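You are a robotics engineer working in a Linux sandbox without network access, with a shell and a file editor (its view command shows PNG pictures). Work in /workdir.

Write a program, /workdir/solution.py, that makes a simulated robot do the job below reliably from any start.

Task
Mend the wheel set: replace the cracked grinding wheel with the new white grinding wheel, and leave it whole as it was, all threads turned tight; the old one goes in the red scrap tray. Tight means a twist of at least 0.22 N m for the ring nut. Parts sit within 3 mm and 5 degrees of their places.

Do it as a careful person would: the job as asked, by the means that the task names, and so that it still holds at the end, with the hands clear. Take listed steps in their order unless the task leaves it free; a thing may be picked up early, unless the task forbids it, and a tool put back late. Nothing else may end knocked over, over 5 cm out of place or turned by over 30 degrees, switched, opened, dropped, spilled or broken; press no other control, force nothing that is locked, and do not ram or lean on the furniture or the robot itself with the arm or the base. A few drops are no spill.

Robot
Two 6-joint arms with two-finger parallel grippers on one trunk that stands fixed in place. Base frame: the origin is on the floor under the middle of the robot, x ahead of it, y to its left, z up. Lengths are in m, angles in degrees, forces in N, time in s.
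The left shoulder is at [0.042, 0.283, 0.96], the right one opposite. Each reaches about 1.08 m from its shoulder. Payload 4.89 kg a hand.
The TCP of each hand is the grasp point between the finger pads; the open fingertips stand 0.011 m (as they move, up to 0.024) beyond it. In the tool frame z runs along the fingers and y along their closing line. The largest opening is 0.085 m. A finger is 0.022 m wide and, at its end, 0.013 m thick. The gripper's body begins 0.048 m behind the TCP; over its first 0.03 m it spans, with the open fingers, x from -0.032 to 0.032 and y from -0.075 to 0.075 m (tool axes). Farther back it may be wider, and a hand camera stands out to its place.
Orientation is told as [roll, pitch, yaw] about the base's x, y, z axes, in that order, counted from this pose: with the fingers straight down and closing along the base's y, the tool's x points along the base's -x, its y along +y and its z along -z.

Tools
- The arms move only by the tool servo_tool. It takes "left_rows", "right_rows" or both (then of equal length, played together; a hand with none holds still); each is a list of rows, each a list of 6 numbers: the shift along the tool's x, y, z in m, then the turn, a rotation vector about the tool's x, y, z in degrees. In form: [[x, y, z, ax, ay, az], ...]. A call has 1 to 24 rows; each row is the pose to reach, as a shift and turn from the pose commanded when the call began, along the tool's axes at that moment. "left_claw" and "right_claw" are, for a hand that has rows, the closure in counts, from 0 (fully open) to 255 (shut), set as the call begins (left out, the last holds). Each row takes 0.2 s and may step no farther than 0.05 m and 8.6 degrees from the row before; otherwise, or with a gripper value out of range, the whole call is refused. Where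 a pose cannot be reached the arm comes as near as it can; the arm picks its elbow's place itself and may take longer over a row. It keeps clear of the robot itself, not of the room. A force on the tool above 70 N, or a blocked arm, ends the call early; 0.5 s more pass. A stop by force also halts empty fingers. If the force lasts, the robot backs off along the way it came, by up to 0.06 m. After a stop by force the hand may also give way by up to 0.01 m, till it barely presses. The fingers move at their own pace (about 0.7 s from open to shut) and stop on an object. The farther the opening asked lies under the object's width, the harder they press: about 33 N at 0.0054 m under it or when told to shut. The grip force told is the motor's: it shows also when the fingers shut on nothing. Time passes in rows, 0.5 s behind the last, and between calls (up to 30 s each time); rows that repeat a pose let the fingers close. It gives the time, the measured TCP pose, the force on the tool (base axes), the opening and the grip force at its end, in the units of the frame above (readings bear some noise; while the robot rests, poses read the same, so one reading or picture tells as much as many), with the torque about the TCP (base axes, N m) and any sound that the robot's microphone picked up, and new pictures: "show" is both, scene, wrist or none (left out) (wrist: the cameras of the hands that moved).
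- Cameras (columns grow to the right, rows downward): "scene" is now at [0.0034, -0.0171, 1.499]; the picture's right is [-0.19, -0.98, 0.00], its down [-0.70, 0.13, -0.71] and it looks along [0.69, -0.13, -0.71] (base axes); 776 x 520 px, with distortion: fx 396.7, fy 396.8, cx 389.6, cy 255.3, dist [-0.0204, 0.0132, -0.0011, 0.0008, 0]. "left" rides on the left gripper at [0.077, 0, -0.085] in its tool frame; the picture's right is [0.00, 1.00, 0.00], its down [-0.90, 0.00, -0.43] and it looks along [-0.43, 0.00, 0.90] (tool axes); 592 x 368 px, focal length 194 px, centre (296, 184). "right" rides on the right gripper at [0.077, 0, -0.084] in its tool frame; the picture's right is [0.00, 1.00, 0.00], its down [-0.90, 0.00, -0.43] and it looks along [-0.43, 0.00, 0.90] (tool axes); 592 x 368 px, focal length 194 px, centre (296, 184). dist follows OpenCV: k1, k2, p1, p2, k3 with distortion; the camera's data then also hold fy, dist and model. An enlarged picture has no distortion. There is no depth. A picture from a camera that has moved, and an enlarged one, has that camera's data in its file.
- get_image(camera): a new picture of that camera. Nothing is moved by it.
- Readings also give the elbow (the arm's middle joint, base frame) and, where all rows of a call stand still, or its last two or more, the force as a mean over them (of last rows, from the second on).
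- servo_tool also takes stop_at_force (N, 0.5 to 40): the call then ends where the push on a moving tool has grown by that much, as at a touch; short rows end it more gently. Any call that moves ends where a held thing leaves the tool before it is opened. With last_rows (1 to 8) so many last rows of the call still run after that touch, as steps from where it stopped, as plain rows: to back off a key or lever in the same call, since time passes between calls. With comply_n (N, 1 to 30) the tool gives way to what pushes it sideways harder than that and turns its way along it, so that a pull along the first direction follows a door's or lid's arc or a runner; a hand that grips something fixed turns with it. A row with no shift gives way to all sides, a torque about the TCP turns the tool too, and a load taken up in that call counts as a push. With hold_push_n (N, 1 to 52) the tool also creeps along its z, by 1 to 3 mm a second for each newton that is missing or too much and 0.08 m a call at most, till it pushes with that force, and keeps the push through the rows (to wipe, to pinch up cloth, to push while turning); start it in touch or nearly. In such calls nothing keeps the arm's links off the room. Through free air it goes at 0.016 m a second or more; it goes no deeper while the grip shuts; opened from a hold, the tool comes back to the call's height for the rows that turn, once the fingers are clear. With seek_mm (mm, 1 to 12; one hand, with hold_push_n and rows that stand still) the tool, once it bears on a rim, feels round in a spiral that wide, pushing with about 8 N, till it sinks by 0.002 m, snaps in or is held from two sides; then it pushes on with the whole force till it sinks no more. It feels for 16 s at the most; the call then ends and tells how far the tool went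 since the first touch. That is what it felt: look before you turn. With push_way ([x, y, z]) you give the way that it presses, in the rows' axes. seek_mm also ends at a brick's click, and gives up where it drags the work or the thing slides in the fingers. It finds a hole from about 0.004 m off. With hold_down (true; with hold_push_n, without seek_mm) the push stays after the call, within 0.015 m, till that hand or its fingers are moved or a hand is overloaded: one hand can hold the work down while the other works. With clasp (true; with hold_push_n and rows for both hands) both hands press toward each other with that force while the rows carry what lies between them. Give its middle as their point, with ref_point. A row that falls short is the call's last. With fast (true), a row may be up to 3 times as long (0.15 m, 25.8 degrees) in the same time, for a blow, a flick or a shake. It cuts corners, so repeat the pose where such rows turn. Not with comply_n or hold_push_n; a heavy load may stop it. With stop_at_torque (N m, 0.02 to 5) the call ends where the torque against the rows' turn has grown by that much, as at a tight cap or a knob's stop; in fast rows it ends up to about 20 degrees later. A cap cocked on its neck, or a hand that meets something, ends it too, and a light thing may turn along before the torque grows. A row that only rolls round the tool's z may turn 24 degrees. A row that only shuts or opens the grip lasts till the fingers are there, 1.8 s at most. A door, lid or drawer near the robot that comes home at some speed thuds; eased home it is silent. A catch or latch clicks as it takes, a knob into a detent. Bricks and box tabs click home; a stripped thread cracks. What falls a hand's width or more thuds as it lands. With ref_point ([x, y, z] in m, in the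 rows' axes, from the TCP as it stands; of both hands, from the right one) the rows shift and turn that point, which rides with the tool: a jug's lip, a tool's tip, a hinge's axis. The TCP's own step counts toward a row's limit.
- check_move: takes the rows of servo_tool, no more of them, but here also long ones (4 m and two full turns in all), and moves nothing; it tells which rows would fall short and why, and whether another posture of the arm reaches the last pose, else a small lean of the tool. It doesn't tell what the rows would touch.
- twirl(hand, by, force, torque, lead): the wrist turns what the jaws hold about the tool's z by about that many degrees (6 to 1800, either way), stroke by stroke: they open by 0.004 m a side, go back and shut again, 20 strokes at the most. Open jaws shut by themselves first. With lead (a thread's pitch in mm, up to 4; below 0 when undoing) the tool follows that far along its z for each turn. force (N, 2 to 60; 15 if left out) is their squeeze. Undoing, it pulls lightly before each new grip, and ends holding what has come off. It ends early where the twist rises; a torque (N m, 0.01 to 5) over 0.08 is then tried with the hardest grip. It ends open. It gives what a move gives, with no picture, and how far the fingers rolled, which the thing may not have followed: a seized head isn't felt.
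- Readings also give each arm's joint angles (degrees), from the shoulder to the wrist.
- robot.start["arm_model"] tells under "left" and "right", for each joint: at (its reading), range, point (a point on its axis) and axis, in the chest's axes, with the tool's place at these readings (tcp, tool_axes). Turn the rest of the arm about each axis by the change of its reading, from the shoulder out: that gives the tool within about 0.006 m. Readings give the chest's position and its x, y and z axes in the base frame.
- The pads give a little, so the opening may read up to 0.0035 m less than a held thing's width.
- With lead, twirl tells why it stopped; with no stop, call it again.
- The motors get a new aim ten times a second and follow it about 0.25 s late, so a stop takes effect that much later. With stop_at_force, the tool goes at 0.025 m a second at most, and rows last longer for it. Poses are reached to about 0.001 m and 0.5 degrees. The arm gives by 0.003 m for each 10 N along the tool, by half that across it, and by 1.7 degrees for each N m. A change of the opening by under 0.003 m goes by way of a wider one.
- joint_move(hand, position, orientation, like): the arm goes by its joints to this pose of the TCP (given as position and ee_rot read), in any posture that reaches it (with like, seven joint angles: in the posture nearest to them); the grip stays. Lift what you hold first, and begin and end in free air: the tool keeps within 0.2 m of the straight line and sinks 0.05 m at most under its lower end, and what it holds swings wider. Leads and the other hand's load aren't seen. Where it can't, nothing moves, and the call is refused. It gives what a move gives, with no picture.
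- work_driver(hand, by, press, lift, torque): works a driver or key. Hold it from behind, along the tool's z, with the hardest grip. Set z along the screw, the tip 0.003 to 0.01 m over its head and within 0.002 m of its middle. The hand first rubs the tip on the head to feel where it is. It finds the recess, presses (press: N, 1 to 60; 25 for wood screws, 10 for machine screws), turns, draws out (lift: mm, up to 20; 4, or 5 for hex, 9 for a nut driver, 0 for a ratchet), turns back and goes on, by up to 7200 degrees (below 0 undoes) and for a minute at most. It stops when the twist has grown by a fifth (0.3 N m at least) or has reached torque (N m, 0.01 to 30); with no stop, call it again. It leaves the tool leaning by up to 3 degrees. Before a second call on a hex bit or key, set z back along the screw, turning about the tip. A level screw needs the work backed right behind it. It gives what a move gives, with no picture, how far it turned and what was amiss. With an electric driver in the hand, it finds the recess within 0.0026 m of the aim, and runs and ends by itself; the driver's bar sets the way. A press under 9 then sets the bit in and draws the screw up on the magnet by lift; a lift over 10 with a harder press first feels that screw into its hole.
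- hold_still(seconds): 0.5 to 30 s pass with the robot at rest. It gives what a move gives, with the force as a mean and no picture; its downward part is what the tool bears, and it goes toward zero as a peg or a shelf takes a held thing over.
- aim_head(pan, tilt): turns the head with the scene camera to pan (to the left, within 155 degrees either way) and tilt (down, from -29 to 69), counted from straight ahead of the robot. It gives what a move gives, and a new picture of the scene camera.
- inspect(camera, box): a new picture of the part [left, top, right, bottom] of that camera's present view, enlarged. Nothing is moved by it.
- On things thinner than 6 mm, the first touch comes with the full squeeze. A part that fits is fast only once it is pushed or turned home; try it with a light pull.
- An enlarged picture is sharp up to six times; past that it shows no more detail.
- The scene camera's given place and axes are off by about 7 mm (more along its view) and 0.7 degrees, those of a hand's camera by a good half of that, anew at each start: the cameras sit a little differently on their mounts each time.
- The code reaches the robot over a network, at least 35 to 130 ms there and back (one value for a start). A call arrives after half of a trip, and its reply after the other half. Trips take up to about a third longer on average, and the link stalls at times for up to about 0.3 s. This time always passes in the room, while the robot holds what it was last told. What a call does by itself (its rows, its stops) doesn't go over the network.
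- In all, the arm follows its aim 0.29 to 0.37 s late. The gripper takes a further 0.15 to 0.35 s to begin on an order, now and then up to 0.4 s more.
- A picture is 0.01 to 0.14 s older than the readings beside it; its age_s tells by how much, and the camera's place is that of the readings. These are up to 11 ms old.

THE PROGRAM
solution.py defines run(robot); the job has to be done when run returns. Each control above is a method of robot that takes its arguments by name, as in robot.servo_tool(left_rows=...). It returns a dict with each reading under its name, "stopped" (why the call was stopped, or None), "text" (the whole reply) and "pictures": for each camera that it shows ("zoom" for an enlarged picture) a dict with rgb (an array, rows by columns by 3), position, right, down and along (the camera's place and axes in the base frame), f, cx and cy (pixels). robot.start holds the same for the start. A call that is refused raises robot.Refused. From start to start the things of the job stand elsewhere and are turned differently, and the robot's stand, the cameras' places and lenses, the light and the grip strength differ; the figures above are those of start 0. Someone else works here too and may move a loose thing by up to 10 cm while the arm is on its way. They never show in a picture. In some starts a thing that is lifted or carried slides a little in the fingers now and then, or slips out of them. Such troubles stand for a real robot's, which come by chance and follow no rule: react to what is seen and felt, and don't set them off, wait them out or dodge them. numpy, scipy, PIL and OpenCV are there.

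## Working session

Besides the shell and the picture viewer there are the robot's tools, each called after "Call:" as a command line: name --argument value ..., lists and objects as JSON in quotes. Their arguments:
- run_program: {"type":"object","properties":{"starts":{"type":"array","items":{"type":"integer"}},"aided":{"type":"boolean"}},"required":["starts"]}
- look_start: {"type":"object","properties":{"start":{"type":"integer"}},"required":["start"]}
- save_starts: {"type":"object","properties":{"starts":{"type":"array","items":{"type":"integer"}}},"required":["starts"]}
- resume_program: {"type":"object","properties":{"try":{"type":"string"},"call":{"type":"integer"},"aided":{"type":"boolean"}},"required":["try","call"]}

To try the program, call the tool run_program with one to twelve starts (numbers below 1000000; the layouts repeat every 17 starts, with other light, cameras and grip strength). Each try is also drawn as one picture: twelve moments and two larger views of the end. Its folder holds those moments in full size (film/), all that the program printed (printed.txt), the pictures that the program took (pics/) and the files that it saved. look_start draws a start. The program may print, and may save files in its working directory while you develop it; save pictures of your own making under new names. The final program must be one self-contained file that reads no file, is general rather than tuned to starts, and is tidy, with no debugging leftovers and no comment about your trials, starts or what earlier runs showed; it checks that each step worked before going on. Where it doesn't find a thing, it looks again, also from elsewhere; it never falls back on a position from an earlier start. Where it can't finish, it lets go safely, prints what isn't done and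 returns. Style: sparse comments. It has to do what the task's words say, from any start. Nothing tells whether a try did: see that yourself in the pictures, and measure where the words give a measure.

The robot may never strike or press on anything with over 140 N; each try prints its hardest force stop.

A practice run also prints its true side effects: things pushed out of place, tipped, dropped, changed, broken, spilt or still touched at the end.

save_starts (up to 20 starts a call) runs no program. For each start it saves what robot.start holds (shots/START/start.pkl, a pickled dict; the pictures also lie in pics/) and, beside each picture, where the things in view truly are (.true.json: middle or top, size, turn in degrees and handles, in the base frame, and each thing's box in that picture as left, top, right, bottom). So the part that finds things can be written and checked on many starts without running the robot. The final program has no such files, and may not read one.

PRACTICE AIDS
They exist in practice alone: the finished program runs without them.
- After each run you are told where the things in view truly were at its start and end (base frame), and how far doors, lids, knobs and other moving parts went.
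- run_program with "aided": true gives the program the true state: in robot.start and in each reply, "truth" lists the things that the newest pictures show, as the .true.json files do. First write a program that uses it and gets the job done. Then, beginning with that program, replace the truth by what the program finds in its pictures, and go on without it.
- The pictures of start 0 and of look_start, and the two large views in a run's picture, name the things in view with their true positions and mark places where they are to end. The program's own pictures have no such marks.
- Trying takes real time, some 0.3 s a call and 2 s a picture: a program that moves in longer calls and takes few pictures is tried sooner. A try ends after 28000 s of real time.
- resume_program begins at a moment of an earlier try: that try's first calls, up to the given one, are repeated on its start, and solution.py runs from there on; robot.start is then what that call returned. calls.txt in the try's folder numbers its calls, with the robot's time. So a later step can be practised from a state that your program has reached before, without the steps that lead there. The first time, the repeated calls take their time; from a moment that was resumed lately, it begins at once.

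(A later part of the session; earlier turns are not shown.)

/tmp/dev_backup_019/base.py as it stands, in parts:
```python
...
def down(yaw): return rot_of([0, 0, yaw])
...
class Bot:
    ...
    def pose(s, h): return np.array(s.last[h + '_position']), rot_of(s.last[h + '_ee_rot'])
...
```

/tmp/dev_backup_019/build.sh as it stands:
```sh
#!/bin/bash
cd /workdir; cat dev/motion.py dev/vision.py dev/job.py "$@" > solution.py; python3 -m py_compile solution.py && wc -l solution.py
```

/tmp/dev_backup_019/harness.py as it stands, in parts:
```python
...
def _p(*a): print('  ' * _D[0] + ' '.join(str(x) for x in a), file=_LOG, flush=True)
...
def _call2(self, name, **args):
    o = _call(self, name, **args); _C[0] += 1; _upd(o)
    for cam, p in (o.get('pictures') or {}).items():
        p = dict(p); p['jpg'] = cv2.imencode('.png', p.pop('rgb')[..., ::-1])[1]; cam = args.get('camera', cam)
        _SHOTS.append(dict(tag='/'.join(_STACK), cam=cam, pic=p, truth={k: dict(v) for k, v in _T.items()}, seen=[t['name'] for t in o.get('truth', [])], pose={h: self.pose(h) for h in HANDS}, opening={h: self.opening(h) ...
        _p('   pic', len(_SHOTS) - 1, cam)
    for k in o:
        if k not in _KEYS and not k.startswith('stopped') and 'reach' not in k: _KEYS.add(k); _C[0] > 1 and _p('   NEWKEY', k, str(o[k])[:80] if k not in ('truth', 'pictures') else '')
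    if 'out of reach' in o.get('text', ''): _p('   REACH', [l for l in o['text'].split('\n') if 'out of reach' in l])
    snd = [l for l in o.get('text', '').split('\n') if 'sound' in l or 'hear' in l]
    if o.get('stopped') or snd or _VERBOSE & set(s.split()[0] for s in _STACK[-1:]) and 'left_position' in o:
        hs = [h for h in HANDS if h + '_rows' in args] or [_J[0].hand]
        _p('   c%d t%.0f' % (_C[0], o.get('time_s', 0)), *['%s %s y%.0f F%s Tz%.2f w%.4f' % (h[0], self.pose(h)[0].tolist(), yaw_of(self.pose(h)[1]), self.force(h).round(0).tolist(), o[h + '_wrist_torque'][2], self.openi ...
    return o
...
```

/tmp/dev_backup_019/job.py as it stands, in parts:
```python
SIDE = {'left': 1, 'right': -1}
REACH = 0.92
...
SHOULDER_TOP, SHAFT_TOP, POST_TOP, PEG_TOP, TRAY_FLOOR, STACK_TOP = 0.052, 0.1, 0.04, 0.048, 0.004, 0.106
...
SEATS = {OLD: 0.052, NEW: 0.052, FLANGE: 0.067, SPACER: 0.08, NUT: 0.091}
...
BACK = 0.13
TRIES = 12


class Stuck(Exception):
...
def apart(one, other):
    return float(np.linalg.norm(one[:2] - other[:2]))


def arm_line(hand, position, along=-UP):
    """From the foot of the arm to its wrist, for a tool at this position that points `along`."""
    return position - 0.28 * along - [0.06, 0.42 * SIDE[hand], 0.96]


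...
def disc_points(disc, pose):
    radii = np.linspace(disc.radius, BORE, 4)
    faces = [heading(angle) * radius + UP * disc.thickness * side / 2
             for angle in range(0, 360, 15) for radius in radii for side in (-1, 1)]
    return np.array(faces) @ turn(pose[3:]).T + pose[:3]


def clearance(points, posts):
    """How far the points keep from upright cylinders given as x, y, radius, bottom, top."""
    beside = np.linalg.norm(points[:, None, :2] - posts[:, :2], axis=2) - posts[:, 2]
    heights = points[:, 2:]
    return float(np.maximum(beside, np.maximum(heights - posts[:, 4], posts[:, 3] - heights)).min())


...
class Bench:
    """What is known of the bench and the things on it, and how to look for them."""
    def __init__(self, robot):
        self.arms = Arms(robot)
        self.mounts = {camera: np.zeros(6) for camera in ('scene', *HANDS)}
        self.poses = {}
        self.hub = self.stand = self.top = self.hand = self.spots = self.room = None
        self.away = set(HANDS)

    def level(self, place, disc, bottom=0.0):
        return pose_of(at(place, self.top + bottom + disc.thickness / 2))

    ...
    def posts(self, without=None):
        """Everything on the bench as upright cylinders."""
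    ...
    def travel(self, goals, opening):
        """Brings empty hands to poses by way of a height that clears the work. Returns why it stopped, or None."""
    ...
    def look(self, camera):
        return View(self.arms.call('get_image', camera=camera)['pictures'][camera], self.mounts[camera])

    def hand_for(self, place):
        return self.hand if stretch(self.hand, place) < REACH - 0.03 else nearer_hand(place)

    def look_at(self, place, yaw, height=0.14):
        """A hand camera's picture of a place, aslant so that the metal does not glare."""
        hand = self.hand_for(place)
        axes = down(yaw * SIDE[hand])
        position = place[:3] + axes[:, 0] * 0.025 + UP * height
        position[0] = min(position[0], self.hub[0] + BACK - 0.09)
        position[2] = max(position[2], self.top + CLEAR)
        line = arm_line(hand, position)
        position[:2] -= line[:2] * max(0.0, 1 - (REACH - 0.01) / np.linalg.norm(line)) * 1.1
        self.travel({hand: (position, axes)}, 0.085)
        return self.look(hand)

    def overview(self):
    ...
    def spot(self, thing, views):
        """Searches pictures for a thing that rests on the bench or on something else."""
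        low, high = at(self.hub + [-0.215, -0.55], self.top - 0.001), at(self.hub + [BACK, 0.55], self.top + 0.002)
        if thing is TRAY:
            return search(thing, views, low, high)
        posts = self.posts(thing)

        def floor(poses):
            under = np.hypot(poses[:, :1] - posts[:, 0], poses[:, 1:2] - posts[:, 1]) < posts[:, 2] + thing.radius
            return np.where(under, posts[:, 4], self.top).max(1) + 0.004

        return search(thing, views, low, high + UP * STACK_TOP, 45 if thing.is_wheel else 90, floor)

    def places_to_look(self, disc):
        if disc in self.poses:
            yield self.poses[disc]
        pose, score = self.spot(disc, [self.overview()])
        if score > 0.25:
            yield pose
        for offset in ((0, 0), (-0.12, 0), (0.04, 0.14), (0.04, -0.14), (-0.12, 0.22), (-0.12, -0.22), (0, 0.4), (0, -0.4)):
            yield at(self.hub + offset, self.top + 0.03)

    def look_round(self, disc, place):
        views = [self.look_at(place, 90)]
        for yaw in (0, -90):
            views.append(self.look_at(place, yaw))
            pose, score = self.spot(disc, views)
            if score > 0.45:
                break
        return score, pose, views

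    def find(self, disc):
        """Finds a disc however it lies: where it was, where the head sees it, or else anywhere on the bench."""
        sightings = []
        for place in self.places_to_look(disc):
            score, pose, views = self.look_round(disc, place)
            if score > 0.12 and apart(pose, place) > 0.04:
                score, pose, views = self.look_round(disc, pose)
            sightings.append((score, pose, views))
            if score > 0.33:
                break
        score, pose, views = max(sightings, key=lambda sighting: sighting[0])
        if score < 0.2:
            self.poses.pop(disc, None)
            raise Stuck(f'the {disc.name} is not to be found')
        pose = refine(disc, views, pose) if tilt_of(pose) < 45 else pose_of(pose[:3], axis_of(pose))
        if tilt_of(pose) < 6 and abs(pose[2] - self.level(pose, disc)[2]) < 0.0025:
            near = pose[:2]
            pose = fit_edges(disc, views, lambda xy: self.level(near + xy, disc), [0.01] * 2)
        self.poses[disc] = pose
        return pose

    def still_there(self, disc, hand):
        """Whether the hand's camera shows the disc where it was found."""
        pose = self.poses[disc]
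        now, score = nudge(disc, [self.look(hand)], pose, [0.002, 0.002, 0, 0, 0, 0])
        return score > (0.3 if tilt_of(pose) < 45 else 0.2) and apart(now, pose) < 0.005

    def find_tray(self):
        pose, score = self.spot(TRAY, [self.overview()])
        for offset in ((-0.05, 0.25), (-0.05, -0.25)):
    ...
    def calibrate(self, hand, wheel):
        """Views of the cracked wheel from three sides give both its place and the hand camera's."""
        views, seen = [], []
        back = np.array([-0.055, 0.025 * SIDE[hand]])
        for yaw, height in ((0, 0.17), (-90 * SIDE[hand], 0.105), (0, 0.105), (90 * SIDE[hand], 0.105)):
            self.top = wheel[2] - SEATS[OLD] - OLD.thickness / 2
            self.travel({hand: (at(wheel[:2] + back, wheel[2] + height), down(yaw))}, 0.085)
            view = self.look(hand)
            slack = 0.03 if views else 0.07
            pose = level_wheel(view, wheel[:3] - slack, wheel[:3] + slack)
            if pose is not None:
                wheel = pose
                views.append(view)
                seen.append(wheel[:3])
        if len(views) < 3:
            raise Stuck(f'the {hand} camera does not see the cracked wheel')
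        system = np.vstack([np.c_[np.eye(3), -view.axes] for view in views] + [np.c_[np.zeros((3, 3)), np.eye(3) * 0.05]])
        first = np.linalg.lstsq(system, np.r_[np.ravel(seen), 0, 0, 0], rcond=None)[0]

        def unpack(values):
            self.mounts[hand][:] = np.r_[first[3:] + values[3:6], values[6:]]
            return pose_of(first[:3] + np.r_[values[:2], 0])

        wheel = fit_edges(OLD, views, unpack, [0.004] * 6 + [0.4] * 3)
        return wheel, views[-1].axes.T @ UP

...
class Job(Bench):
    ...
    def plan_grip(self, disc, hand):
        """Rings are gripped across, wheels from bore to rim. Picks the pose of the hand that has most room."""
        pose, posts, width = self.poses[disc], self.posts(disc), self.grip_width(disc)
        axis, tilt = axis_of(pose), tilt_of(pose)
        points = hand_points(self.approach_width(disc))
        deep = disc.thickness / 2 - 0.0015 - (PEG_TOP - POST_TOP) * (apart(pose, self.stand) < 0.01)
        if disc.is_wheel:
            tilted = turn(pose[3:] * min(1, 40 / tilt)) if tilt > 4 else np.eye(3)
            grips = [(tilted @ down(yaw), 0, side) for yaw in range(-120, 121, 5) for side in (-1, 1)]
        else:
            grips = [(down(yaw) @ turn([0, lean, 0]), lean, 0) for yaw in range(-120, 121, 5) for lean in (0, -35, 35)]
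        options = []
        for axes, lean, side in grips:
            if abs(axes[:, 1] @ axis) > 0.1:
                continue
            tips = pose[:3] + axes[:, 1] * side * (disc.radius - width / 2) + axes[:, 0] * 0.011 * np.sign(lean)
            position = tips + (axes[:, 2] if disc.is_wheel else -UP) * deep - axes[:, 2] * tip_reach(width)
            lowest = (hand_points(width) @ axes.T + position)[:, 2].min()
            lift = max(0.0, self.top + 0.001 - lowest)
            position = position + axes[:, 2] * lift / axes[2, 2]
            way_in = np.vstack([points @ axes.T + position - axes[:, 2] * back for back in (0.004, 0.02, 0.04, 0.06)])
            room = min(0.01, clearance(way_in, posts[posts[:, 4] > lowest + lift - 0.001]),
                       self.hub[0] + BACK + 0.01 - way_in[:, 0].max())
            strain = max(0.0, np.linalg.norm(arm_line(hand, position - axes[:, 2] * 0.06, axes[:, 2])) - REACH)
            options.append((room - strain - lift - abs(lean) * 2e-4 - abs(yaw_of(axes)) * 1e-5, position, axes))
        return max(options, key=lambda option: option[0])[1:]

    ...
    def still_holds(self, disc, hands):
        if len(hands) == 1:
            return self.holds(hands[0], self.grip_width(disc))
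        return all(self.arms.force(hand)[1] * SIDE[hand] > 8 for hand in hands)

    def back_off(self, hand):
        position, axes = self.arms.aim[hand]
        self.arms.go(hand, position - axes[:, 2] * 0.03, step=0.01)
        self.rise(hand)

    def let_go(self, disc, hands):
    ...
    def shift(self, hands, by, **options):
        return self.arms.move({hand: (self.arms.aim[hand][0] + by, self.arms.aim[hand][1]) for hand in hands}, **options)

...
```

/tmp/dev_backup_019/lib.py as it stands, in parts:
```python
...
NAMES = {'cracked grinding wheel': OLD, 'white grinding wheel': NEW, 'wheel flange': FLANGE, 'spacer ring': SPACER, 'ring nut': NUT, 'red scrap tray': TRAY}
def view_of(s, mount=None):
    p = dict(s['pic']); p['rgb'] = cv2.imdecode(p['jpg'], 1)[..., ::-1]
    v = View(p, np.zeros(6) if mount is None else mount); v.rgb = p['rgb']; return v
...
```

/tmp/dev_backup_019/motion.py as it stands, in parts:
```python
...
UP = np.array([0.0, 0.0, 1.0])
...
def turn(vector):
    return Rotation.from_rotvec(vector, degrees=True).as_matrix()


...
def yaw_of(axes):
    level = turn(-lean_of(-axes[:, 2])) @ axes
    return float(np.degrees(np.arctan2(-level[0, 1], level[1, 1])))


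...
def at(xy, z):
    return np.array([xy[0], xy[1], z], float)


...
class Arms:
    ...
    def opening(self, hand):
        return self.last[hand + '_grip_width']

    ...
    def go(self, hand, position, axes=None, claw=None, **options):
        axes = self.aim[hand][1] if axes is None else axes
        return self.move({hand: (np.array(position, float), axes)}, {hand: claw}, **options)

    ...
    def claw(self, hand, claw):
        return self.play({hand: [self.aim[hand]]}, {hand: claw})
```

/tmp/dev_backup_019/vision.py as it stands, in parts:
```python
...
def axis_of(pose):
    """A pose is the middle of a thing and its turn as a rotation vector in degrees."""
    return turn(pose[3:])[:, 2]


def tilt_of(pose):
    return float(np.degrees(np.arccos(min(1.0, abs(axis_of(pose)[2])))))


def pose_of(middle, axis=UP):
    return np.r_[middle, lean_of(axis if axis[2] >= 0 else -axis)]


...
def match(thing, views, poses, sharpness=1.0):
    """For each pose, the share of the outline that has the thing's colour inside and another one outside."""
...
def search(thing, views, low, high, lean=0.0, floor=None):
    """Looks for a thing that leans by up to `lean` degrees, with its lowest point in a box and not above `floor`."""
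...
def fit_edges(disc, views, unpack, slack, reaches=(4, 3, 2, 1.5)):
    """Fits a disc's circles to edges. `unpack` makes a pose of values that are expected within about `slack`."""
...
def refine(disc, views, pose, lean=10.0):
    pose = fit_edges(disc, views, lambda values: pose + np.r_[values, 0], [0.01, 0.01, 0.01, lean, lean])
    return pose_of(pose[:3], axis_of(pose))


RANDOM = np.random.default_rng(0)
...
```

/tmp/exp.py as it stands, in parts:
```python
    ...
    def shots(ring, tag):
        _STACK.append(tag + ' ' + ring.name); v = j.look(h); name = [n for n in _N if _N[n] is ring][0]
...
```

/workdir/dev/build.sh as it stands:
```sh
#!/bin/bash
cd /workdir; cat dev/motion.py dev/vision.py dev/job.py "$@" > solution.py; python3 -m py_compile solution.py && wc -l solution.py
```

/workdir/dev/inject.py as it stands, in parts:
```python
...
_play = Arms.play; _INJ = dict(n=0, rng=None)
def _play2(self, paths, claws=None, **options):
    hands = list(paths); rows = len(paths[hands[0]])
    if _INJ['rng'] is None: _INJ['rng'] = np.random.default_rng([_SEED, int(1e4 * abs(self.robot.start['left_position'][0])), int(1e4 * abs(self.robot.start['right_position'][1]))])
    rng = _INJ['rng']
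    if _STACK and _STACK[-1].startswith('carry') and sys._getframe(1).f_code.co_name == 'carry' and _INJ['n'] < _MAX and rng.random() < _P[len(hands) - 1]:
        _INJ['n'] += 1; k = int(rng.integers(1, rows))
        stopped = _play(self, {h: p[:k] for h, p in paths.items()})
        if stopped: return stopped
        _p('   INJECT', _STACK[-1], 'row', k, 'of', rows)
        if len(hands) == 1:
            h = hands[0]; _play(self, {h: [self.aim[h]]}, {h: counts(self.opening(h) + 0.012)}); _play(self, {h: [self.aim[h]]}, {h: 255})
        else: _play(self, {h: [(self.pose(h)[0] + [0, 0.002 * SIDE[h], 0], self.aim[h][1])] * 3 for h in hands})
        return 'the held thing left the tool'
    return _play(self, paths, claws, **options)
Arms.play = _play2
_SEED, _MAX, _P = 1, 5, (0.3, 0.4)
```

```bash
cd /workdir && for r in runs/01[789]_* runs/020_*; do grep -n "held thing left" $r/trace.txt | grep -v -E " l \[.* r \[" | while read l; do n=${l%%:*}; ctx=$(head -$n $r/trace.txt | grep -E "^ *(carry|thread_on|in_hand|unscrew|screw_on|pick|put_down|nut_is_free) " | tail -1 | sed 's/^ *//' | cut -c1-50); echo "${r#runs/} $ctx | $(echo $l | cut -d: -f2- | cut -c1-85)"; done; done
```

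```text
017_start0 carry white wheel (left, right) [0.8186, -0.0692,  |  NEWKEY stopped in row 1 (left hand) the held thing left the tool; the commanded pose
017_start1 carry white wheel (left, right) [0.7182, 0.0799, 0 |  NEWKEY stopped in row 5 (left hand) the held thing left the tool; the commanded pose
017_start10 carry flange (right) [0.6425, 0.1396, 0.7263] t0.0 |  NEWKEY stopped in row 10 (right hand) the held thing left the tool; the commanded po
017_start10 carry flange (right) [0.6425, 0.1396, 0.7263] t0.0 |  c116 t238 r [0.7478, 0.045, 0.8196] y-0 F[-0.0, -1.0, -0.0] Tz0.03 w0.0000 in row 10
017_start10 carry flange (right) [0.6425, 0.1396, 0.7263] t0.0 |  NEWKEY stopped in row 8 (right hand) the held thing left the tool; the commanded pos
017_start10 carry flange (right) [0.6425, 0.1396, 0.7263] t0.0 |  c135 t278 r [0.7026, 0.0865, 0.7806] y45 F[0.0, -0.0, -0.0] Tz-0.02 w0.0002 in row 8
017_start10 carry white wheel (left, right) [0.8175, -0.0204,  |  NEWKEY stopped in row 5 (right hand) the held thing left the tool; the commanded pos
017_start11 carry ring nut (right) [0.6123, -0.2247, 0.7273] t |  NEWKEY stopped in row 19 (right hand) the held thing left the tool; the commanded po
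017_start11 carry ring nut (right) [0.6123, -0.2247, 0.7273] t |  c82 t155 r [0.6257, -0.2046, 0.7638] y16 F[0.0, 0.0, -0.0] Tz-0.01 w0.0000 in row 19
017_start11 carry white wheel (right) [0.5673, -0.0447, 0.7273 |  NEWKEY stopped in row 20 (right hand) the held thing left the tool; the commanded po
017_start11 carry white wheel (right) [0.5673, -0.0447, 0.7273 |  c218 t412 r [0.612, -0.1649, 0.7764] y-0 F[1.0, 1.0, 1.0] Tz0.00 w0.0183 in row 20 (
017_start11 carry white wheel (left, right) [0.7173, -0.0697,  |  NEWKEY stopped in row 6 (left hand) the held thing left the tool; the commanded pose
017_start12 carry white wheel (left, right) [0.7674, 0.0294, 0 |  NEWKEY stopped in row 6 (left hand) the held thing left the tool; the commanded pose
017_start13 carry ring nut (left) [0.7634, -0.1245, 0.7271] t0 |  NEWKEY stopped in row 3 (left hand) the held thing left the tool; the commanded pose
017_start13 carry ring nut (left) [0.7634, -0.1245, 0.7271] t0 |  c72 t152 l [0.8673, 0.029, 0.8571] y120 F[-0.0, -0.0, 1.0] Tz-0.03 w0.0000 in row 3 
017_start13 carry cracked wheel (left) [0.8585, 0.2868, 0.7311 |  NEWKEY stopped in row 5 (left hand) the held thing left the tool; the commanded pose
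017_start13 carry cracked wheel (left) [0.8585, 0.2868, 0.7311 |  c182 t379 l [0.7144, -0.0142, 0.7618] y0 F[-0.0, 0.0, -0.0] Tz0.00 w0.0000 in row 5 
017_start13 carry white wheel (right) [0.7134, 0.0305, 0.7271] |  NEWKEY stopped in row 15 (right hand) the held thing left the tool; the commanded po
017_start13 carry white wheel (right) [0.7134, 0.0305, 0.7271] |  c233 t476 r [0.7884, -0.1301, 0.7755] y-0 F[-0.0, 0.0, -0.0] Tz0.03 w0.0031 in row 1
017_start2 carry white wheel (right) [0.6676, 0.0061, 0.7273] |  NEWKEY stopped in row 11 (right hand) the held thing left the tool; the commanded po
017_start2 carry white wheel (right) [0.6676, 0.0061, 0.7273] |  c172 t364 r [0.766, -0.2077, 0.7973] y-0 F[-1.0, -1.0, 0.0] Tz0.00 w0.0000 in row 11
017_start2 carry white wheel (right) [0.6676, 0.0061, 0.7273] |  NEWKEY stopped in row 8 (right hand) the held thing left the tool; the commanded pos
017_start2 carry white wheel (right) [0.6676, 0.0061, 0.7273] |  c191 t402 r [0.7839, -0.1909, 0.7898] y-30 F[0.0, 1.0, 0.0] Tz0.01 w0.0000 in row 8 
017_start5 carry white wheel (left, right) [0.7691, -0.1206,  |  NEWKEY stopped in row 5 (left hand) the held thing left the tool; the commanded pose
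017_start5 carry white wheel (left, right) [0.7691, -0.1206,  |  NEWKEY stopped in row 13 (left hand) the held thing left the tool; the commanded pos
017_start5 carry white wheel (left, right) [0.7691, -0.1206,  |  NEWKEY stopped in row 2 (left hand) the held thing left the tool; the commanded pose
017_start8 carry white wheel (right) [0.713, -0.0692, 0.7272] |  NEWKEY stopped in row 16 (right hand) the held thing left the tool; the commanded po
017_start8 carry white wheel (right) [0.713, -0.0692, 0.7272] |  c189 t388 r [0.7765, -0.2112, 0.7753] y0 F[1.0, -0.0, -0.0] Tz0.02 w0.0043 in row 16
017_start8 carry white wheel (left, right) [0.868, -0.0692, 0 |  NEWKEY stopped in row 5 (left hand) the held thing left the tool; the commanded pose
017_start9 carry cracked wheel (left) [0.714, 0.24, 0.7313] t |  NEWKEY stopped in row 5 (left hand) the held thing left the tool; the commanded pose
017_start9 carry cracked wheel (left) [0.714, 0.24, 0.7313] t |  c155 t320 l [0.5633, -0.0636, 0.7617] y0 F[-0.0, -1.0, 0.0] Tz0.03 w0.0001 in row 5 
017_start9 carry spacer ring (right) [0.717, -0.0195, 0.8053] |  NEWKEY stopped in row 8 (right hand) the held thing left the tool; the commanded pos
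017_start9 carry spacer ring (right) [0.717, -0.0195, 0.8053] |  c298 t602 r [0.6097, -0.1895, 0.7694] y0 F[-1.0, 1.0, 0.0] Tz0.01 w0.0000 in row 8 (
018_start15 carry flange (right) [0.5928, 0.1289, 0.7262] t0.0 |  c93 t212 r [0.7683, -0.0216, 0.8522] y0 F[1.0, 0.0, 1.0] Tz0.01 w0.0001 in row 9 (ri
018_start15 carry white wheel (right) [0.6128, -0.0211, 0.7272 |  c183 t416 r [0.7678, -0.3035, 0.806] y0 F[0.0, -0.0, -0.0] Tz-0.02 w0.0000 in row 4 
018_start23 carry ring nut (left) [0.6583, -0.0747, 0.7271] t0 |  c74 t156 l [0.7689, 0.0806, 0.8555] y120 F[1.0, 0.0, 1.0] Tz0.03 w0.0001 in row 3 (l
019_start13 carry cracked wheel (left) [0.8583, 0.287, 0.7312] |  c144 t310 l [0.7206, -0.0377, 0.78] y-0 F[-0.0, -0.0, -0.0] Tz-0.03 w0.0000 in row 8
019_start20 carry spacer ring (right) [0.6934, -0.2711, 0.7253 |  c88 t187 r [0.7373, -0.2223, 0.7696] y-0 F[0.0, 0.0, -0.0] Tz0.04 w0.0001 in row 20 
019_start20 carry flange (right) [0.8684, -0.0711, 0.7933] t0. |  c260 t556 r [0.7351, -0.3479, 0.7569] y-0 F[-0.0, 0.0, 0.0] Tz0.01 w0.0003 in row 3 
019_start8 carry white wheel (right) [0.7131, -0.0694, 0.7272 |  c178 t381 r [0.7377, -0.146, 0.7911] y-0 F[-0.0, -0.0, 0.0] Tz-0.02 w0.0179 in row 2
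019_start8 carry ring nut (right) [0.8681, -0.0694, 0.8252] t |  c319 t683 r [0.8185, -0.1377, 0.8201] y0 F[0.0, -1.0, -1.0] Tz-0.01 w0.0001 in row 1
020_start30 carry white wheel (right) [0.7177, 0.0042, 0.7273] |  c211 t414 r [0.7351, -0.0643, 0.7912] y-0 F[0.0, 0.0, 0.0] Tz-0.01 w0.0212 in row 20
020_start30 carry spacer ring (left) [0.8677, 0.0292, 0.8053]  |  c331 t662 l [0.7842, 0.1118, 0.8188] y-0 F[0.0, -0.0, 0.0] Tz0.01 w0.0000 in row 11 
020_start33 carry ring nut (right) [0.8672, -0.0698, 0.8252] t |  c495 t1084 r [0.8149, -0.1462, 0.821] y0 F[-1.0, -1.0, -1.0] Tz-0.02 w0.0000 in row 
020_start34 carry flange (right) [0.7029, -0.3857, 0.7264] t0. |  c128 t268 r [0.7124, -0.3554, 0.7615] y-5 F[1.0, 0.0, -0.0] Tz0.02 w0.0000 in row 5 
020_start34 carry cracked wheel (left) [0.8114, 0.1832, 0.7314 |  c234 t475 l [0.7137, 0.0165, 0.8022] y-0 F[-1.0, -0.0, 0.0] Tz0.02 w0.0002 in row 11
020_start35 carry spacer ring (left) [0.7182, 0.0799, 0.805] t |  c318 t696 l [0.6267, -0.0779, 0.7704] y0 F[1.0, -1.0, 0.0] Tz0.06 w0.0000 in row 10 
020_start36 carry white wheel (right) [0.6691, 0.0046, 0.7272] |  c219 t453 r [0.7706, -0.2157, 0.8028] y0 F[0.0, -0.0, 0.0] Tz0.01 w0.0194 in row 11 
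020_start41 carry white wheel (right) [0.7188, -0.0445, 0.7274 |  c210 t449 r [0.8319, -0.2902, 0.8054] y0 F[-0.0, -0.0, 0.0] Tz0.02 w0.0001 in row 9 
```

```bash
cd /workdir && python3 - <<'EOF'
p='dev/job.py'; s=open(p).read()
s=s.replace("""        return search(thing, views, low, high + UP * STACK_TOP, 45 if thing.is_wheel else 90, floor)
""","""        pose, score = search(thing, views, low, high + UP * STACK_TOP, 90, floor)
        rivals = [disc for disc in SEATS if disc is not thing and disc.is_wheel == thing.is_wheel]
        mistaken = any(match(rival, views, pose[None], 0.6)[0] > score for rival in rivals)
        return pose, 0.0 if mistaken else score
""")
s=s.replace("turn(pose[3:] * min(1, 40 / tilt))","turn(pose[3:] * min(1, 55 / tilt))")
s=s.replace("""        line = arm_line(hand, position)
        position[:2] -= line[:2] * max(0.0, 1 - (REACH - 0.01) / np.linalg.norm(line)) * 1.1
        self.travel({hand: (position, axes)}, 0.085)
        return self.look(hand)
""","""        return self.look_from(hand, position, axes)
""")
s=s.replace("""    def hand_for(self, place):""","""    def look_from(self, hand, position, axes):
        line = arm_line(hand, position)
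        too_far = max(0.0, 1 - (REACH - 0.01) / np.linalg.norm(line))
        self.travel({hand: (position - at(line, 0) * too_far * 1.1, axes)}, 0.085)
        return self.look(hand)

    def hand_for(self, place):""")
s=s.replace("""            self.travel({hand: (at(wheel[:2] + back, wheel[2] + height), down(yaw))}, 0.085)
            view = self.look(hand)
""","""            view = self.look_from(hand, at(wheel[:2] + back, wheel[2] + height), down(yaw))
""")
s=s.replace("""        pose = self.poses[disc]
        if self.still_holds(disc, hands):
            self.shift(hands, UP * (self.level(pose, disc)[2] - pose[2] - 0.002), step=0.002, rest=1, stop_at_force=4)
        self.poses[disc] = self.level(pose, disc)
        self.let_go(disc, hands)
""","""        pose, empty = self.poses[disc], self.arms.opening(hands[0]) < 0.005
        self.poses[disc] = self.level(pose, disc)
        if empty:
            self.load = None
            self.back_off(hands[0])
            return
        if self.still_holds(disc, hands):
            self.shift(hands, UP * (self.poses[disc][2] - pose[2] - 0.002), step=0.002, rest=1, stop_at_force=4)
        self.let_go(disc, hands)
""")
open(p,'w').write(s)
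h=open('dev/harness.py').read().replace("Tz%.2f w%.4f' %","Tz%.2f g%.0f w%.4f' %").replace("o[h + '_wrist_torque'][2], self.opening(h))","o[h + '_wrist_torque'][2], o[h + '_grasp_force'], self.opening(h))")
open('dev/harness.py','w').write(h)
EOF
cat > /tmp/t4.py <<'EOF'
exec(open('/workdir/dev/lib.py').read()); exec(open('/workdir/dev/job.py').read())
import sys,glob
inv={v:k for k,v in NAMES.items()}
runs=['020_start39','020_start33','020_start35','020_start38'][int(sys.argv[1])::2]
for r in runs:
    S=pickle.load(open(f'/workdir/runs/{r}/shots.pkl','rb'))
    i=10
    while i<len(S)-1:
        a,b=S[i],S[i+1]
        if a['cam']==b['cam']!='scene' and a['tag']==b['tag'] and a['tag'].split('/')[-1].startswith('find ') and abs(abs(yaw_of(a['pose'][a['cam']][1]))-90)<3:
            views=[view_of(s,s['mount']) for s in (a,b)]
            B=Bench.__new__(Bench); B.hub,B.top,B.stand=a['hub'],a['top'],a['stand']; B.poses={t:a['poses'][t.name] for t in NAMES.values() if t.name in a['poses']}
            out=[]
            for d in SEATS:
                if not a['tag'].endswith(d.name) and RANDOM.random()<0.5: continue
                p,sc=B.spot(d,views); t=b['truth'][inv[d]]; e=np.linalg.norm(p[:3]-t['centre'])
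                out.append('%s%s %.2f e%.0f t%.0f/%d%s'%('*'*a['tag'].endswith(d.name),d.name.split()[0],sc,e*1e3,tilt_of(p),t['tilt'],' FALSE@%s'%((p[:3]-at(B.hub,B.top)).round(2).tolist()) if e>0.02 and sc>0.2 else ''))
            print(r,i,' | '.join(out),flush=True); i+=2
        else: i+=1
EOF
(timeout 550 python3 /tmp/t4.py 0 > /tmp/o0 & timeout 550 python3 /tmp/t4.py 1 > /tmp/o1; wait); cat /tmp/o0 /tmp/o1 | cut -c5-230
```

```text
start39 13 cracked 0.38 e2 t0/0 | *white 0.82 e1 t0/0 | flange 0.35 e416 t90/0 FALSE@[0.12, -0.39, 0.03] | ring 0.35 e270 t38/0 FALSE@[0.05, -0.26, 0.07]
start39 15 white 0.60 e2 t0/0 | flange 0.34 e54 t89/0 FALSE@[-0.04, -0.04, 0.08] | spacer 0.38 e1 t4/0 | *ring 0.83 e1 t1/0
start39 18 cracked 0.35 e2 t0/0 | flange 0.31 e52 t90/0 FALSE@[-0.01, -0.02, 0.03] | *ring 0.84 e1 t0/0
start39 20 cracked 0.20 e320 t87/0 | *spacer 0.84 e1 t0/0 | ring 0.82 e1 t2/0
start39 22 cracked 0.24 e75 t51/0 FALSE@[0.06, 0.04, 0.06] | *flange 0.59 e1 t1/0 | spacer 0.27 e11 t22/0 | ring 0.35 e128 t27/0 FALSE@[-0.03, -0.26, 0.02]
start39 26 *cracked 0.62 e1 t1/0 | spacer 0.53 e1 t2/0 | ring 0.71 e0 t1/0
start39 31 *cracked 0.43 e3 t61/61 | white 0.54 e2 t0/0 | flange 0.66 e1 t1/0 | spacer 0.50 e1 t1/0
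start39 36 *cracked 0.46 e2 t61/61 | white 0.77 e1 t1/0 | flange 0.64 e1 t0/0 | ring 0.77 e0 t1/0
start39 38 *cracked 0.43 e1 t61/61
start39 41 *cracked 0.44 e2 t61/61
start39 44 *cracked 0.47 e2 t61/61 | flange 0.50 e1 t1/0 | ring 0.79 e1 t1/0
start39 47 *cracked 0.30 e2 t61/61 | white 0.15 e116 t74/0 | spacer 0.00 e258 t0/0 | ring 0.60 e1 t1/0
start39 50 *cracked 0.25 e25 t84/61 FALSE@[-0.02, 0.0, 0.07] | white 0.36 e2 t1/0 | ring 0.48 e194 t23/0 FALSE@[0.01, -0.0, 0.04]
start39 53 *cracked 0.25 e19 t64/61 | flange 0.34 e229 t24/0 FALSE@[-0.01, 0.01, 0.06] | ring 0.84 e1 t2/0
start39 56 *cracked 0.00 e239 t2/61 | white 0.80 e1 t0/0 | spacer 0.78 e1 t0/0
start39 63 *cracked 0.42 e2 t23/22 | flange 0.38 e1 t1/0 | spacer 0.00 e545 t60/0
start39 66 *cracked 0.61 e1 t22/22 | white 0.55 e2 t1/0 | ring 0.66 e1 t1/0
start39 71 *cracked 0.59 e3 t6/0 | spacer 0.00 e258 t0/0
start39 76 *cracked 0.59 e4 t5/0 | flange 0.39 e2 t1/0 | spacer 0.00 e555 t61/0 | ring 0.40 e368 t19/0 FALSE@[-0.03, 0.2, 0.02]
start39 81 *cracked 0.58 e4 t5/0 | ring 0.39 e368 t19/0 FALSE@[-0.03, 0.2, 0.02]
start39 86 *cracked 0.59 e4 t5/0 | spacer 0.00 e258 t0/0
start39 91 *cracked 0.59 e4 t5/0 | flange 0.39 e2 t0/0 | spacer 0.00 e550 t65/0
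start39 96 *cracked 0.59 e4 t5/0 | white 0.00 e2 t2/0 | flange 0.39 e2 t2/0 | ring 0.40 e370 t13/0 FALSE@[-0.03, 0.21, 0.03]
start39 101 *cracked 0.59 e4 t5/0 | flange 0.39 e2 t2/0 | spacer 0.00 e545 t45/0
start39 106 *cracked 0.59 e3 t5/0 | flange 0.39 e2 t1/0
start39 111 *cracked 0.59 e4 t5/0 | white 0.00 e1 t1/0 | ring 0.40 e370 t12/0 FALSE@[-0.03, 0.21, 0.03]
start35 13 cracked 0.55 e1 t0/0 | *white 0.87 e1 t0/0 | spacer 0.00 e10 t67/0 | ring 0.34 e106 t58/0 FALSE@[0.03, 0.09, 0.05]
start35 15 cracked 0.51 e2 t1/0 | white 0.51 e2 t1/0 | spacer 0.40 e2 t27/0 | *ring 0.75 e1 t2/0
start35 18 cracked 0.38 e3 t1/0 | spacer 0.28 e132 t26/0 FALSE@[0.04, 0.1, 0.01] | *ring 0.84 e1 t0/0
start35 20 *spacer 0.84 e1 t0/0 | ring 0.76 e1 t2/0
start35 22 *flange 0.58 e1 t1/0 | ring 0.30 e173 t28/0 FALSE@[0.03, -0.26, 0.02]
start35 26 *cracked 0.62 e1 t1/0 | white 0.46 e2 t0/0
start35 31 *cracked 0.63 e1 t0/0 | flange 0.45 e1 t0/0 | spacer 0.30 e6 t7/0 | ring 0.67 e0 t1/0
start35 36 *cracked 0.69 e1 t1/0 | spacer 0.00 e558 t83/0
start35 38 cracked 0.23 e480 t48/0 FALSE@[0.12, -0.2, 0.1] | *white 0.88 e1 t0/0 | flange 0.36 e643 t89/0 FALSE@[0.13, -0.42, 0.03]
start35 41 cracked 0.42 e6 t1/0 | *white 0.87 e1 t1/0 | spacer 0.30 e6 t8/0 | ring 0.69 e1 t1/0
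start35 48 *flange 0.59 e1 t1/0
start35 51 cracked 0.48 e1 t0/0 | *flange 0.59 e1 t1/0 | spacer 0.27 e10 t23/0 | ring 0.42 e215 t61/0 FALSE@[0.01, 0.0, 0.1]
start35 54 cracked 0.64 e4 t0/0 | white 0.73 e0 t1/0 | *flange 0.41 e2 t1/0 | ring 0.69 e1 t1/0
start35 59 white 0.34 e8 t1/0 | *spacer 0.84 e1 t0/0 | ring 0.76 e1 t2/0
start35 62 white 0.51 e1 t1/0 | *spacer 0.78 e3 t19/23
start35 64 white 0.42 e5 t1/0 | *spacer 0.80 e4 t17/23
start35 67 cracked 0.20 e269 t17/0 FALSE@[-0.02, -0.01, 0.03] | white 0.35 e14 t2/0 | *spacer 0.84 e1 t0/0
start35 73 cracked 0.23 e2 t1/0 | white 0.45 e1 t1/0 | flange 0.37 e311 t89/0 FALSE@[-0.01, -0.31, 0.03] | *ring 0.84 e1 t1/0
start35 79 *cracked 0.69 e1 t1/0 | white 0.28 e4 t2/0 | spacer 0.27 e128 t30/0 FALSE@[0.04, -0.1, 0.01] | ring 0.29 e243 t18/0 FALSE@[-0.04, 0.22, 0.01]
start33 13 cracked 0.33 e4 t1/0 | *white 0.87 e1 t0/0 | ring 0.34 e297 t71/0 FALSE@[0.03, -0.29, 0.04]
start33 15 spacer 0.17 e79 t27/0 | *ring 0.85 e1 t1/0
start33 17 *spacer 0.83 e2 t0/0
start33 19 cracked 0.20 e272 t79/0 FALSE@[-0.19, -0.19, 0.07] | white 0.86 e1 t0/0 | *flange 0.58 e1 t1/0 | spacer 0.86 e2 t0/0
start33 23 *cracked 0.61 e1 t1/0 | ring 0.79 e1 t2/0
start33 28 *cracked 0.61 e1 t1/0 | white 0.32 e13 t3/0 | spacer 0.48 e6 t6/0 | ring 0.62 e1 t2/0
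start33 33 *cracked 0.67 e1 t22/23 | white 0.25 e352 t53/0 FALSE@[0.13, 0.09, 0.07] | flange 0.36 e568 t90/0 FALSE@[0.07, 0.26, 0.03] | spacer 0.00 e371 t4/0
start33 38 *cracked 0.70 e1 t1/0 | white 0.18 e305 t56/0 | flange 0.36 e481 t90/0 FALSE@[0.11, 0.15, 0.03] | spacer 0.00 e509 t23/0 | ring 0.30 e490 t39/0 FALSE@[0.05, 0.31, 0.02]
start33 40 *white 0.87 e1 t0/0 | flange 0.57 e1 t1/0 | ring 0.88 e1 t0/0
start33 43 *white 0.87 e1 t1/0 | flange 0.31 e8 t18/0
start33 46 cracked 0.34 e2 t1/0 | *white 0.79 e1 t44/43 | flange 0.34 e1 t0/0 | ring 0.70 e1 t3/0
start33 49 *white 0.87 e1 t1/0 | flange 0.31 e8 t18/0 | spacer 0.49 e6 t6/0
start33 52 *white 0.88 e1 t1/0
start33 54 *white 0.87 e0 t0/0 | spacer 0.55 e2 t1/0
start33 57 cracked 0.24 e267 t61/0 FALSE@[0.04, 0.02, 0.09] | *white 0.87 e1 t1/0 | spacer 0.48 e5 t5/0 | ring 0.62 e1 t1/0
start33 60 *white 0.80 e1 t43/43 | flange 0.33 e1 t0/0 | spacer 0.62 e7 t20/0 | ring 0.69 e1 t2/0
start33 63 *white 0.87 e1 t1/0 | ring 0.61 e1 t2/0
start33 66 *white 0.87 e1 t0/0 | flange 0.35 e8 t19/0 | ring 0.62 e1 t2/0
start33 69 cracked 0.00 e281 t46/0 | *white 0.78 e1 t46/45
start33 72 *white 0.87 e1 t0/0 | flange 0.37 e8 t19/0 | spacer 0.49 e6 t6/0
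start33 79 *flange 0.58 e1 t1/0 | spacer 0.87 e2 t0/0 | ring 0.80 e1 t2/0
start33 85 flange 0.34 e352 t89/0 FALSE@[-0.09, -0.34, 0.03] | *spacer 0.84 e2 t0/0 | ring 0.81 e1 t2/0
start33 91 cracked 0.21 e440 t81/0 FALSE@[-0.21, -0.1, 0.08] | white 0.40 e1 t1/0 | spacer 0.16 e95 t22/0 | *ring 0.85 e1 t0/0
start33 94 cracked 0.00 e282 t8/0 | flange 0.34 e222 t89/0 FALSE@[0.04, -0.21, 0.03] | spacer 0.48 e2 t5/0 | *ring 0.82 e1 t1/0
start33 96 cracked 0.25 e440 t78/0 FALSE@[-0.21, -0.1, 0.08] | white 0.57 e1 t1/0 | spacer 0.32 e7 t8/0 | *ring 0.85 e1 t0/0
start33 102 *cracked 0.70 e1 t1/0 | white 0.26 e13 t3/0 | flange 0.35 e184 t90/0 FALSE@[0.11, 0.14, 0.03] | spacer 0.24 e130 t29/0 FALSE@[0.04, -0.1, 0.01] | ring 0.30 e236 t53/0 FALSE@[0.0, 0.22, 0.03]
start38 13 cracked 0.36 e1 t1/0 | *white 0.85 e1 t0/0 | flange 0.32 e401 t89/0 FALSE@[-0.15, -0.37, 0.03] | spacer 0.00 e10 t34/0
start38 15 flange 0.31 e303 t82/0 FALSE@[-0.02, -0.3, 0.03] | *ring 0.84 e1 t1/0
start38 17 cracked 0.20 e259 t83/0 | *spacer 0.78 e2 t0/0 | ring 0.82 e1 t1/0
start38 19 cracked 0.27 e5 t1/0 | white 0.75 e2 t0/0 | *flange 0.56 e1 t1/0 | ring 0.77 e1 t2/0
start38 23 *cracked 0.61 e1 t1/0 | flange 0.34 e3 t1/0
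start38 28 *cracked 0.60 e1 t1/0 | flange 0.30 e446 t89/0 FALSE@[-0.06, 0.13, 0.03] | spacer 0.40 e7 t5/0
start38 33 *cracked 0.70 e1 t1/0 | ring 0.28 e368 t56/0 FALSE@[-0.02, 0.2, 0.03]
start38 35 cracked 0.00 e495 t2/0 | *white 0.85 e1 t0/0 | spacer 0.85 e1 t0/0
start38 38 cracked 0.00 e294 t2/0 | *white 0.85 e1 t1/0 | spacer 0.40 e7 t5/0 | ring 0.65 e2 t2/0
start38 44 white 0.33 e13 t1/0 | *flange 0.56 e1 t1/0 | spacer 0.83 e1 t0/0
start38 50 white 0.20 e3 t1/0 | flange 0.29 e383 t90/0 FALSE@[-0.05, -0.38, 0.03] | *spacer 0.78 e2 t0/0
start38 53 *spacer 0.81 e1 t0/0 | ring 0.84 e0 t2/0
start38 56 cracked 0.28 e359 t51/0 FALSE@[0.13, -0.07, 0.08] | white 0.53 e2 t2/0 | flange 0.35 e6 t11/0 | *spacer 0.66 e6 t12/25 | ring 0.73 e2 t3/0
start38 59 cracked 0.20 e459 t64/0 | flange 0.28 e121 t89/0 FALSE@[-0.02, -0.11, 0.03] | *spacer 0.79 e1 t0/0 | ring 0.83 e1 t2/0
start38 65 cracked 0.26 e2 t1/0 | spacer 0.22 e38 t19/0 FALSE@[0.02, 0.0, 0.06] | *ring 0.84 e1 t1/0
start38 68 flange 0.28 e47 t89/0 FALSE@[0.01, 0.0, 0.03] | spacer 0.34 e4 t5/0 | *ring 0.83 e1 t1/0
start38 71 flange 0.28 e30 t22/0 FALSE@[-0.02, -0.02, 0.07] | spacer 0.42 e1 t7/0 | *ring 0.67 e0 t37/37
start38 74 flange 0.31 e294 t89/0 FALSE@[-0.01, -0.29, 0.03] | *ring 0.84 e1 t1/0
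start38 80 *cracked 0.70 e1 t1/0 | white 0.31 e2 t0/0 | flange 0.35 e375 t90/0 FALSE@[0.12, 0.35, 0.03] | spacer 0.30 e119 t31/0 FALSE@[0.05, -0.09, 0.02] | ring 0.30 e297 t39/0 FALSE@[0.03, 0.29, 0.02]
```

```bash
cd /workdir && python3 - <<'EOF'
p='dev/job.py'; s=open(p).read()
a=s.index("    def look_round(self, disc, place):"); b=s.index("    def still_there(self, disc, hand):")
s=s[:a]+'''    def look_round(self, disc, place):
        """Looks at a place from two or three sides. Gives the disc's likeliest pose and its score."""
        views = [self.look_at(place, 90)]
        for yaw in (0, -90):
            views.append(self.look_at(place, yaw))
            pose, score = self.spot(disc, views)
            if score > SURE:
                break
        if score < FAINT or tilt_of(pose) > (75 if disc.is_wheel else 45):
            return pose_of(pose[:3], axis_of(pose)), score
        pose = refine(disc, views, pose)
        if tilt_of(pose) < 6 and abs(pose[2] - self.level(pose, disc)[2]) < 0.0025:
            near = pose[:2]
            pose = fit_edges(disc, views, lambda xy: self.level(near + xy, disc), [0.01] * 2)
        return pose, score

    def find(self, disc):
        """Finds a disc however it lies: where it was, where the head sees it, or else anywhere on the bench."""
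        doubtful = []
        for place in self.places_to_look(disc):
            pose, score = self.look_round(disc, place)
            if score > FAINT and apart(pose, place) > 0.04:
                pose, score = self.look_round(disc, pose)
            if score > SURE:
                break
            if score > FAINT and clearance(disc_points(disc, pose), self.posts(disc)) > -0.005:
                tried = sum(apart(pose, guess) < 0.01 for guess in self.guesses)
                doubtful.append((score - 0.04 * tried, pose))
        else:
            score, pose = max(doubtful, key=lambda sighting: sighting[0], default=(0, None))
            if score < 0.28:
                raise Stuck(f'the {disc.name} is not to be found')
            self.guesses.append(pose)
        self.poses[disc] = pose
        return pose

'''+s[b:]
s=s.replace("        self.poses = {}\n","        self.poses, self.guesses = {}, []\n")
s=s.replace("TRIES = 12\n","TRIES = 12\nSURE, FAINT = 0.45, 0.2\n")
s=s.replace("        if score > 0.25:\n            yield pose","        if score > FAINT:\n            yield pose")
open(p,'w').write(s)
p='dev/inject.py'; s=open(p).read()
s=s.replace("""        _INJ['n'] += 1; k = int(rng.integers(1, rows))
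""","""        _INJ['n'] += 1; k = int(rng.integers(1, rows)); job = _J[0]; disc = job.load[0]
        if any('thread_on' in s or 'lower_wheel' in s for s in _STACK) and rng.random() < _LATE: k = max(1, rows - int(rng.integers(2, 6)))
        elif not disc.is_wheel and not any('thread_on' in s for s in _STACK) and rng.random() < _EDGE:
            stopped = _play(self, paths)
            if stopped: return stopped
            h = hands[0]; p0 = self.aim[h][0]; _p('   INJECT EDGE', _STACK[-1])
            self.go(h, at(p0, job.top + 0.15)); self.go(h, at(p0, job.top + 0.15), down(90 * SIDE[h]) @ turn([0, 80, 0]))
            self.go(h, at(p0, job.top + 0.045), step=0.005, stop_at_force=4); self.claw(h, 0); self.go(h, at(p0, job.top + 0.15)); self.go(h, at(p0, job.top + 0.15), down(), claw=255, rest=4)
            return 'the held thing left the tool'
""")
s=s.replace("_SEED, _MAX, _P = 1, 5, (0.3, 0.4)","_SEED, _MAX, _P, _LATE, _EDGE = 2, 5, (0.35, 0.4), 0.9, 0.7")
open(p,'w').write(s)
EOF
dev/build.sh dev/harness.py dev/inject.py
```

```text
1312 solution.py
```

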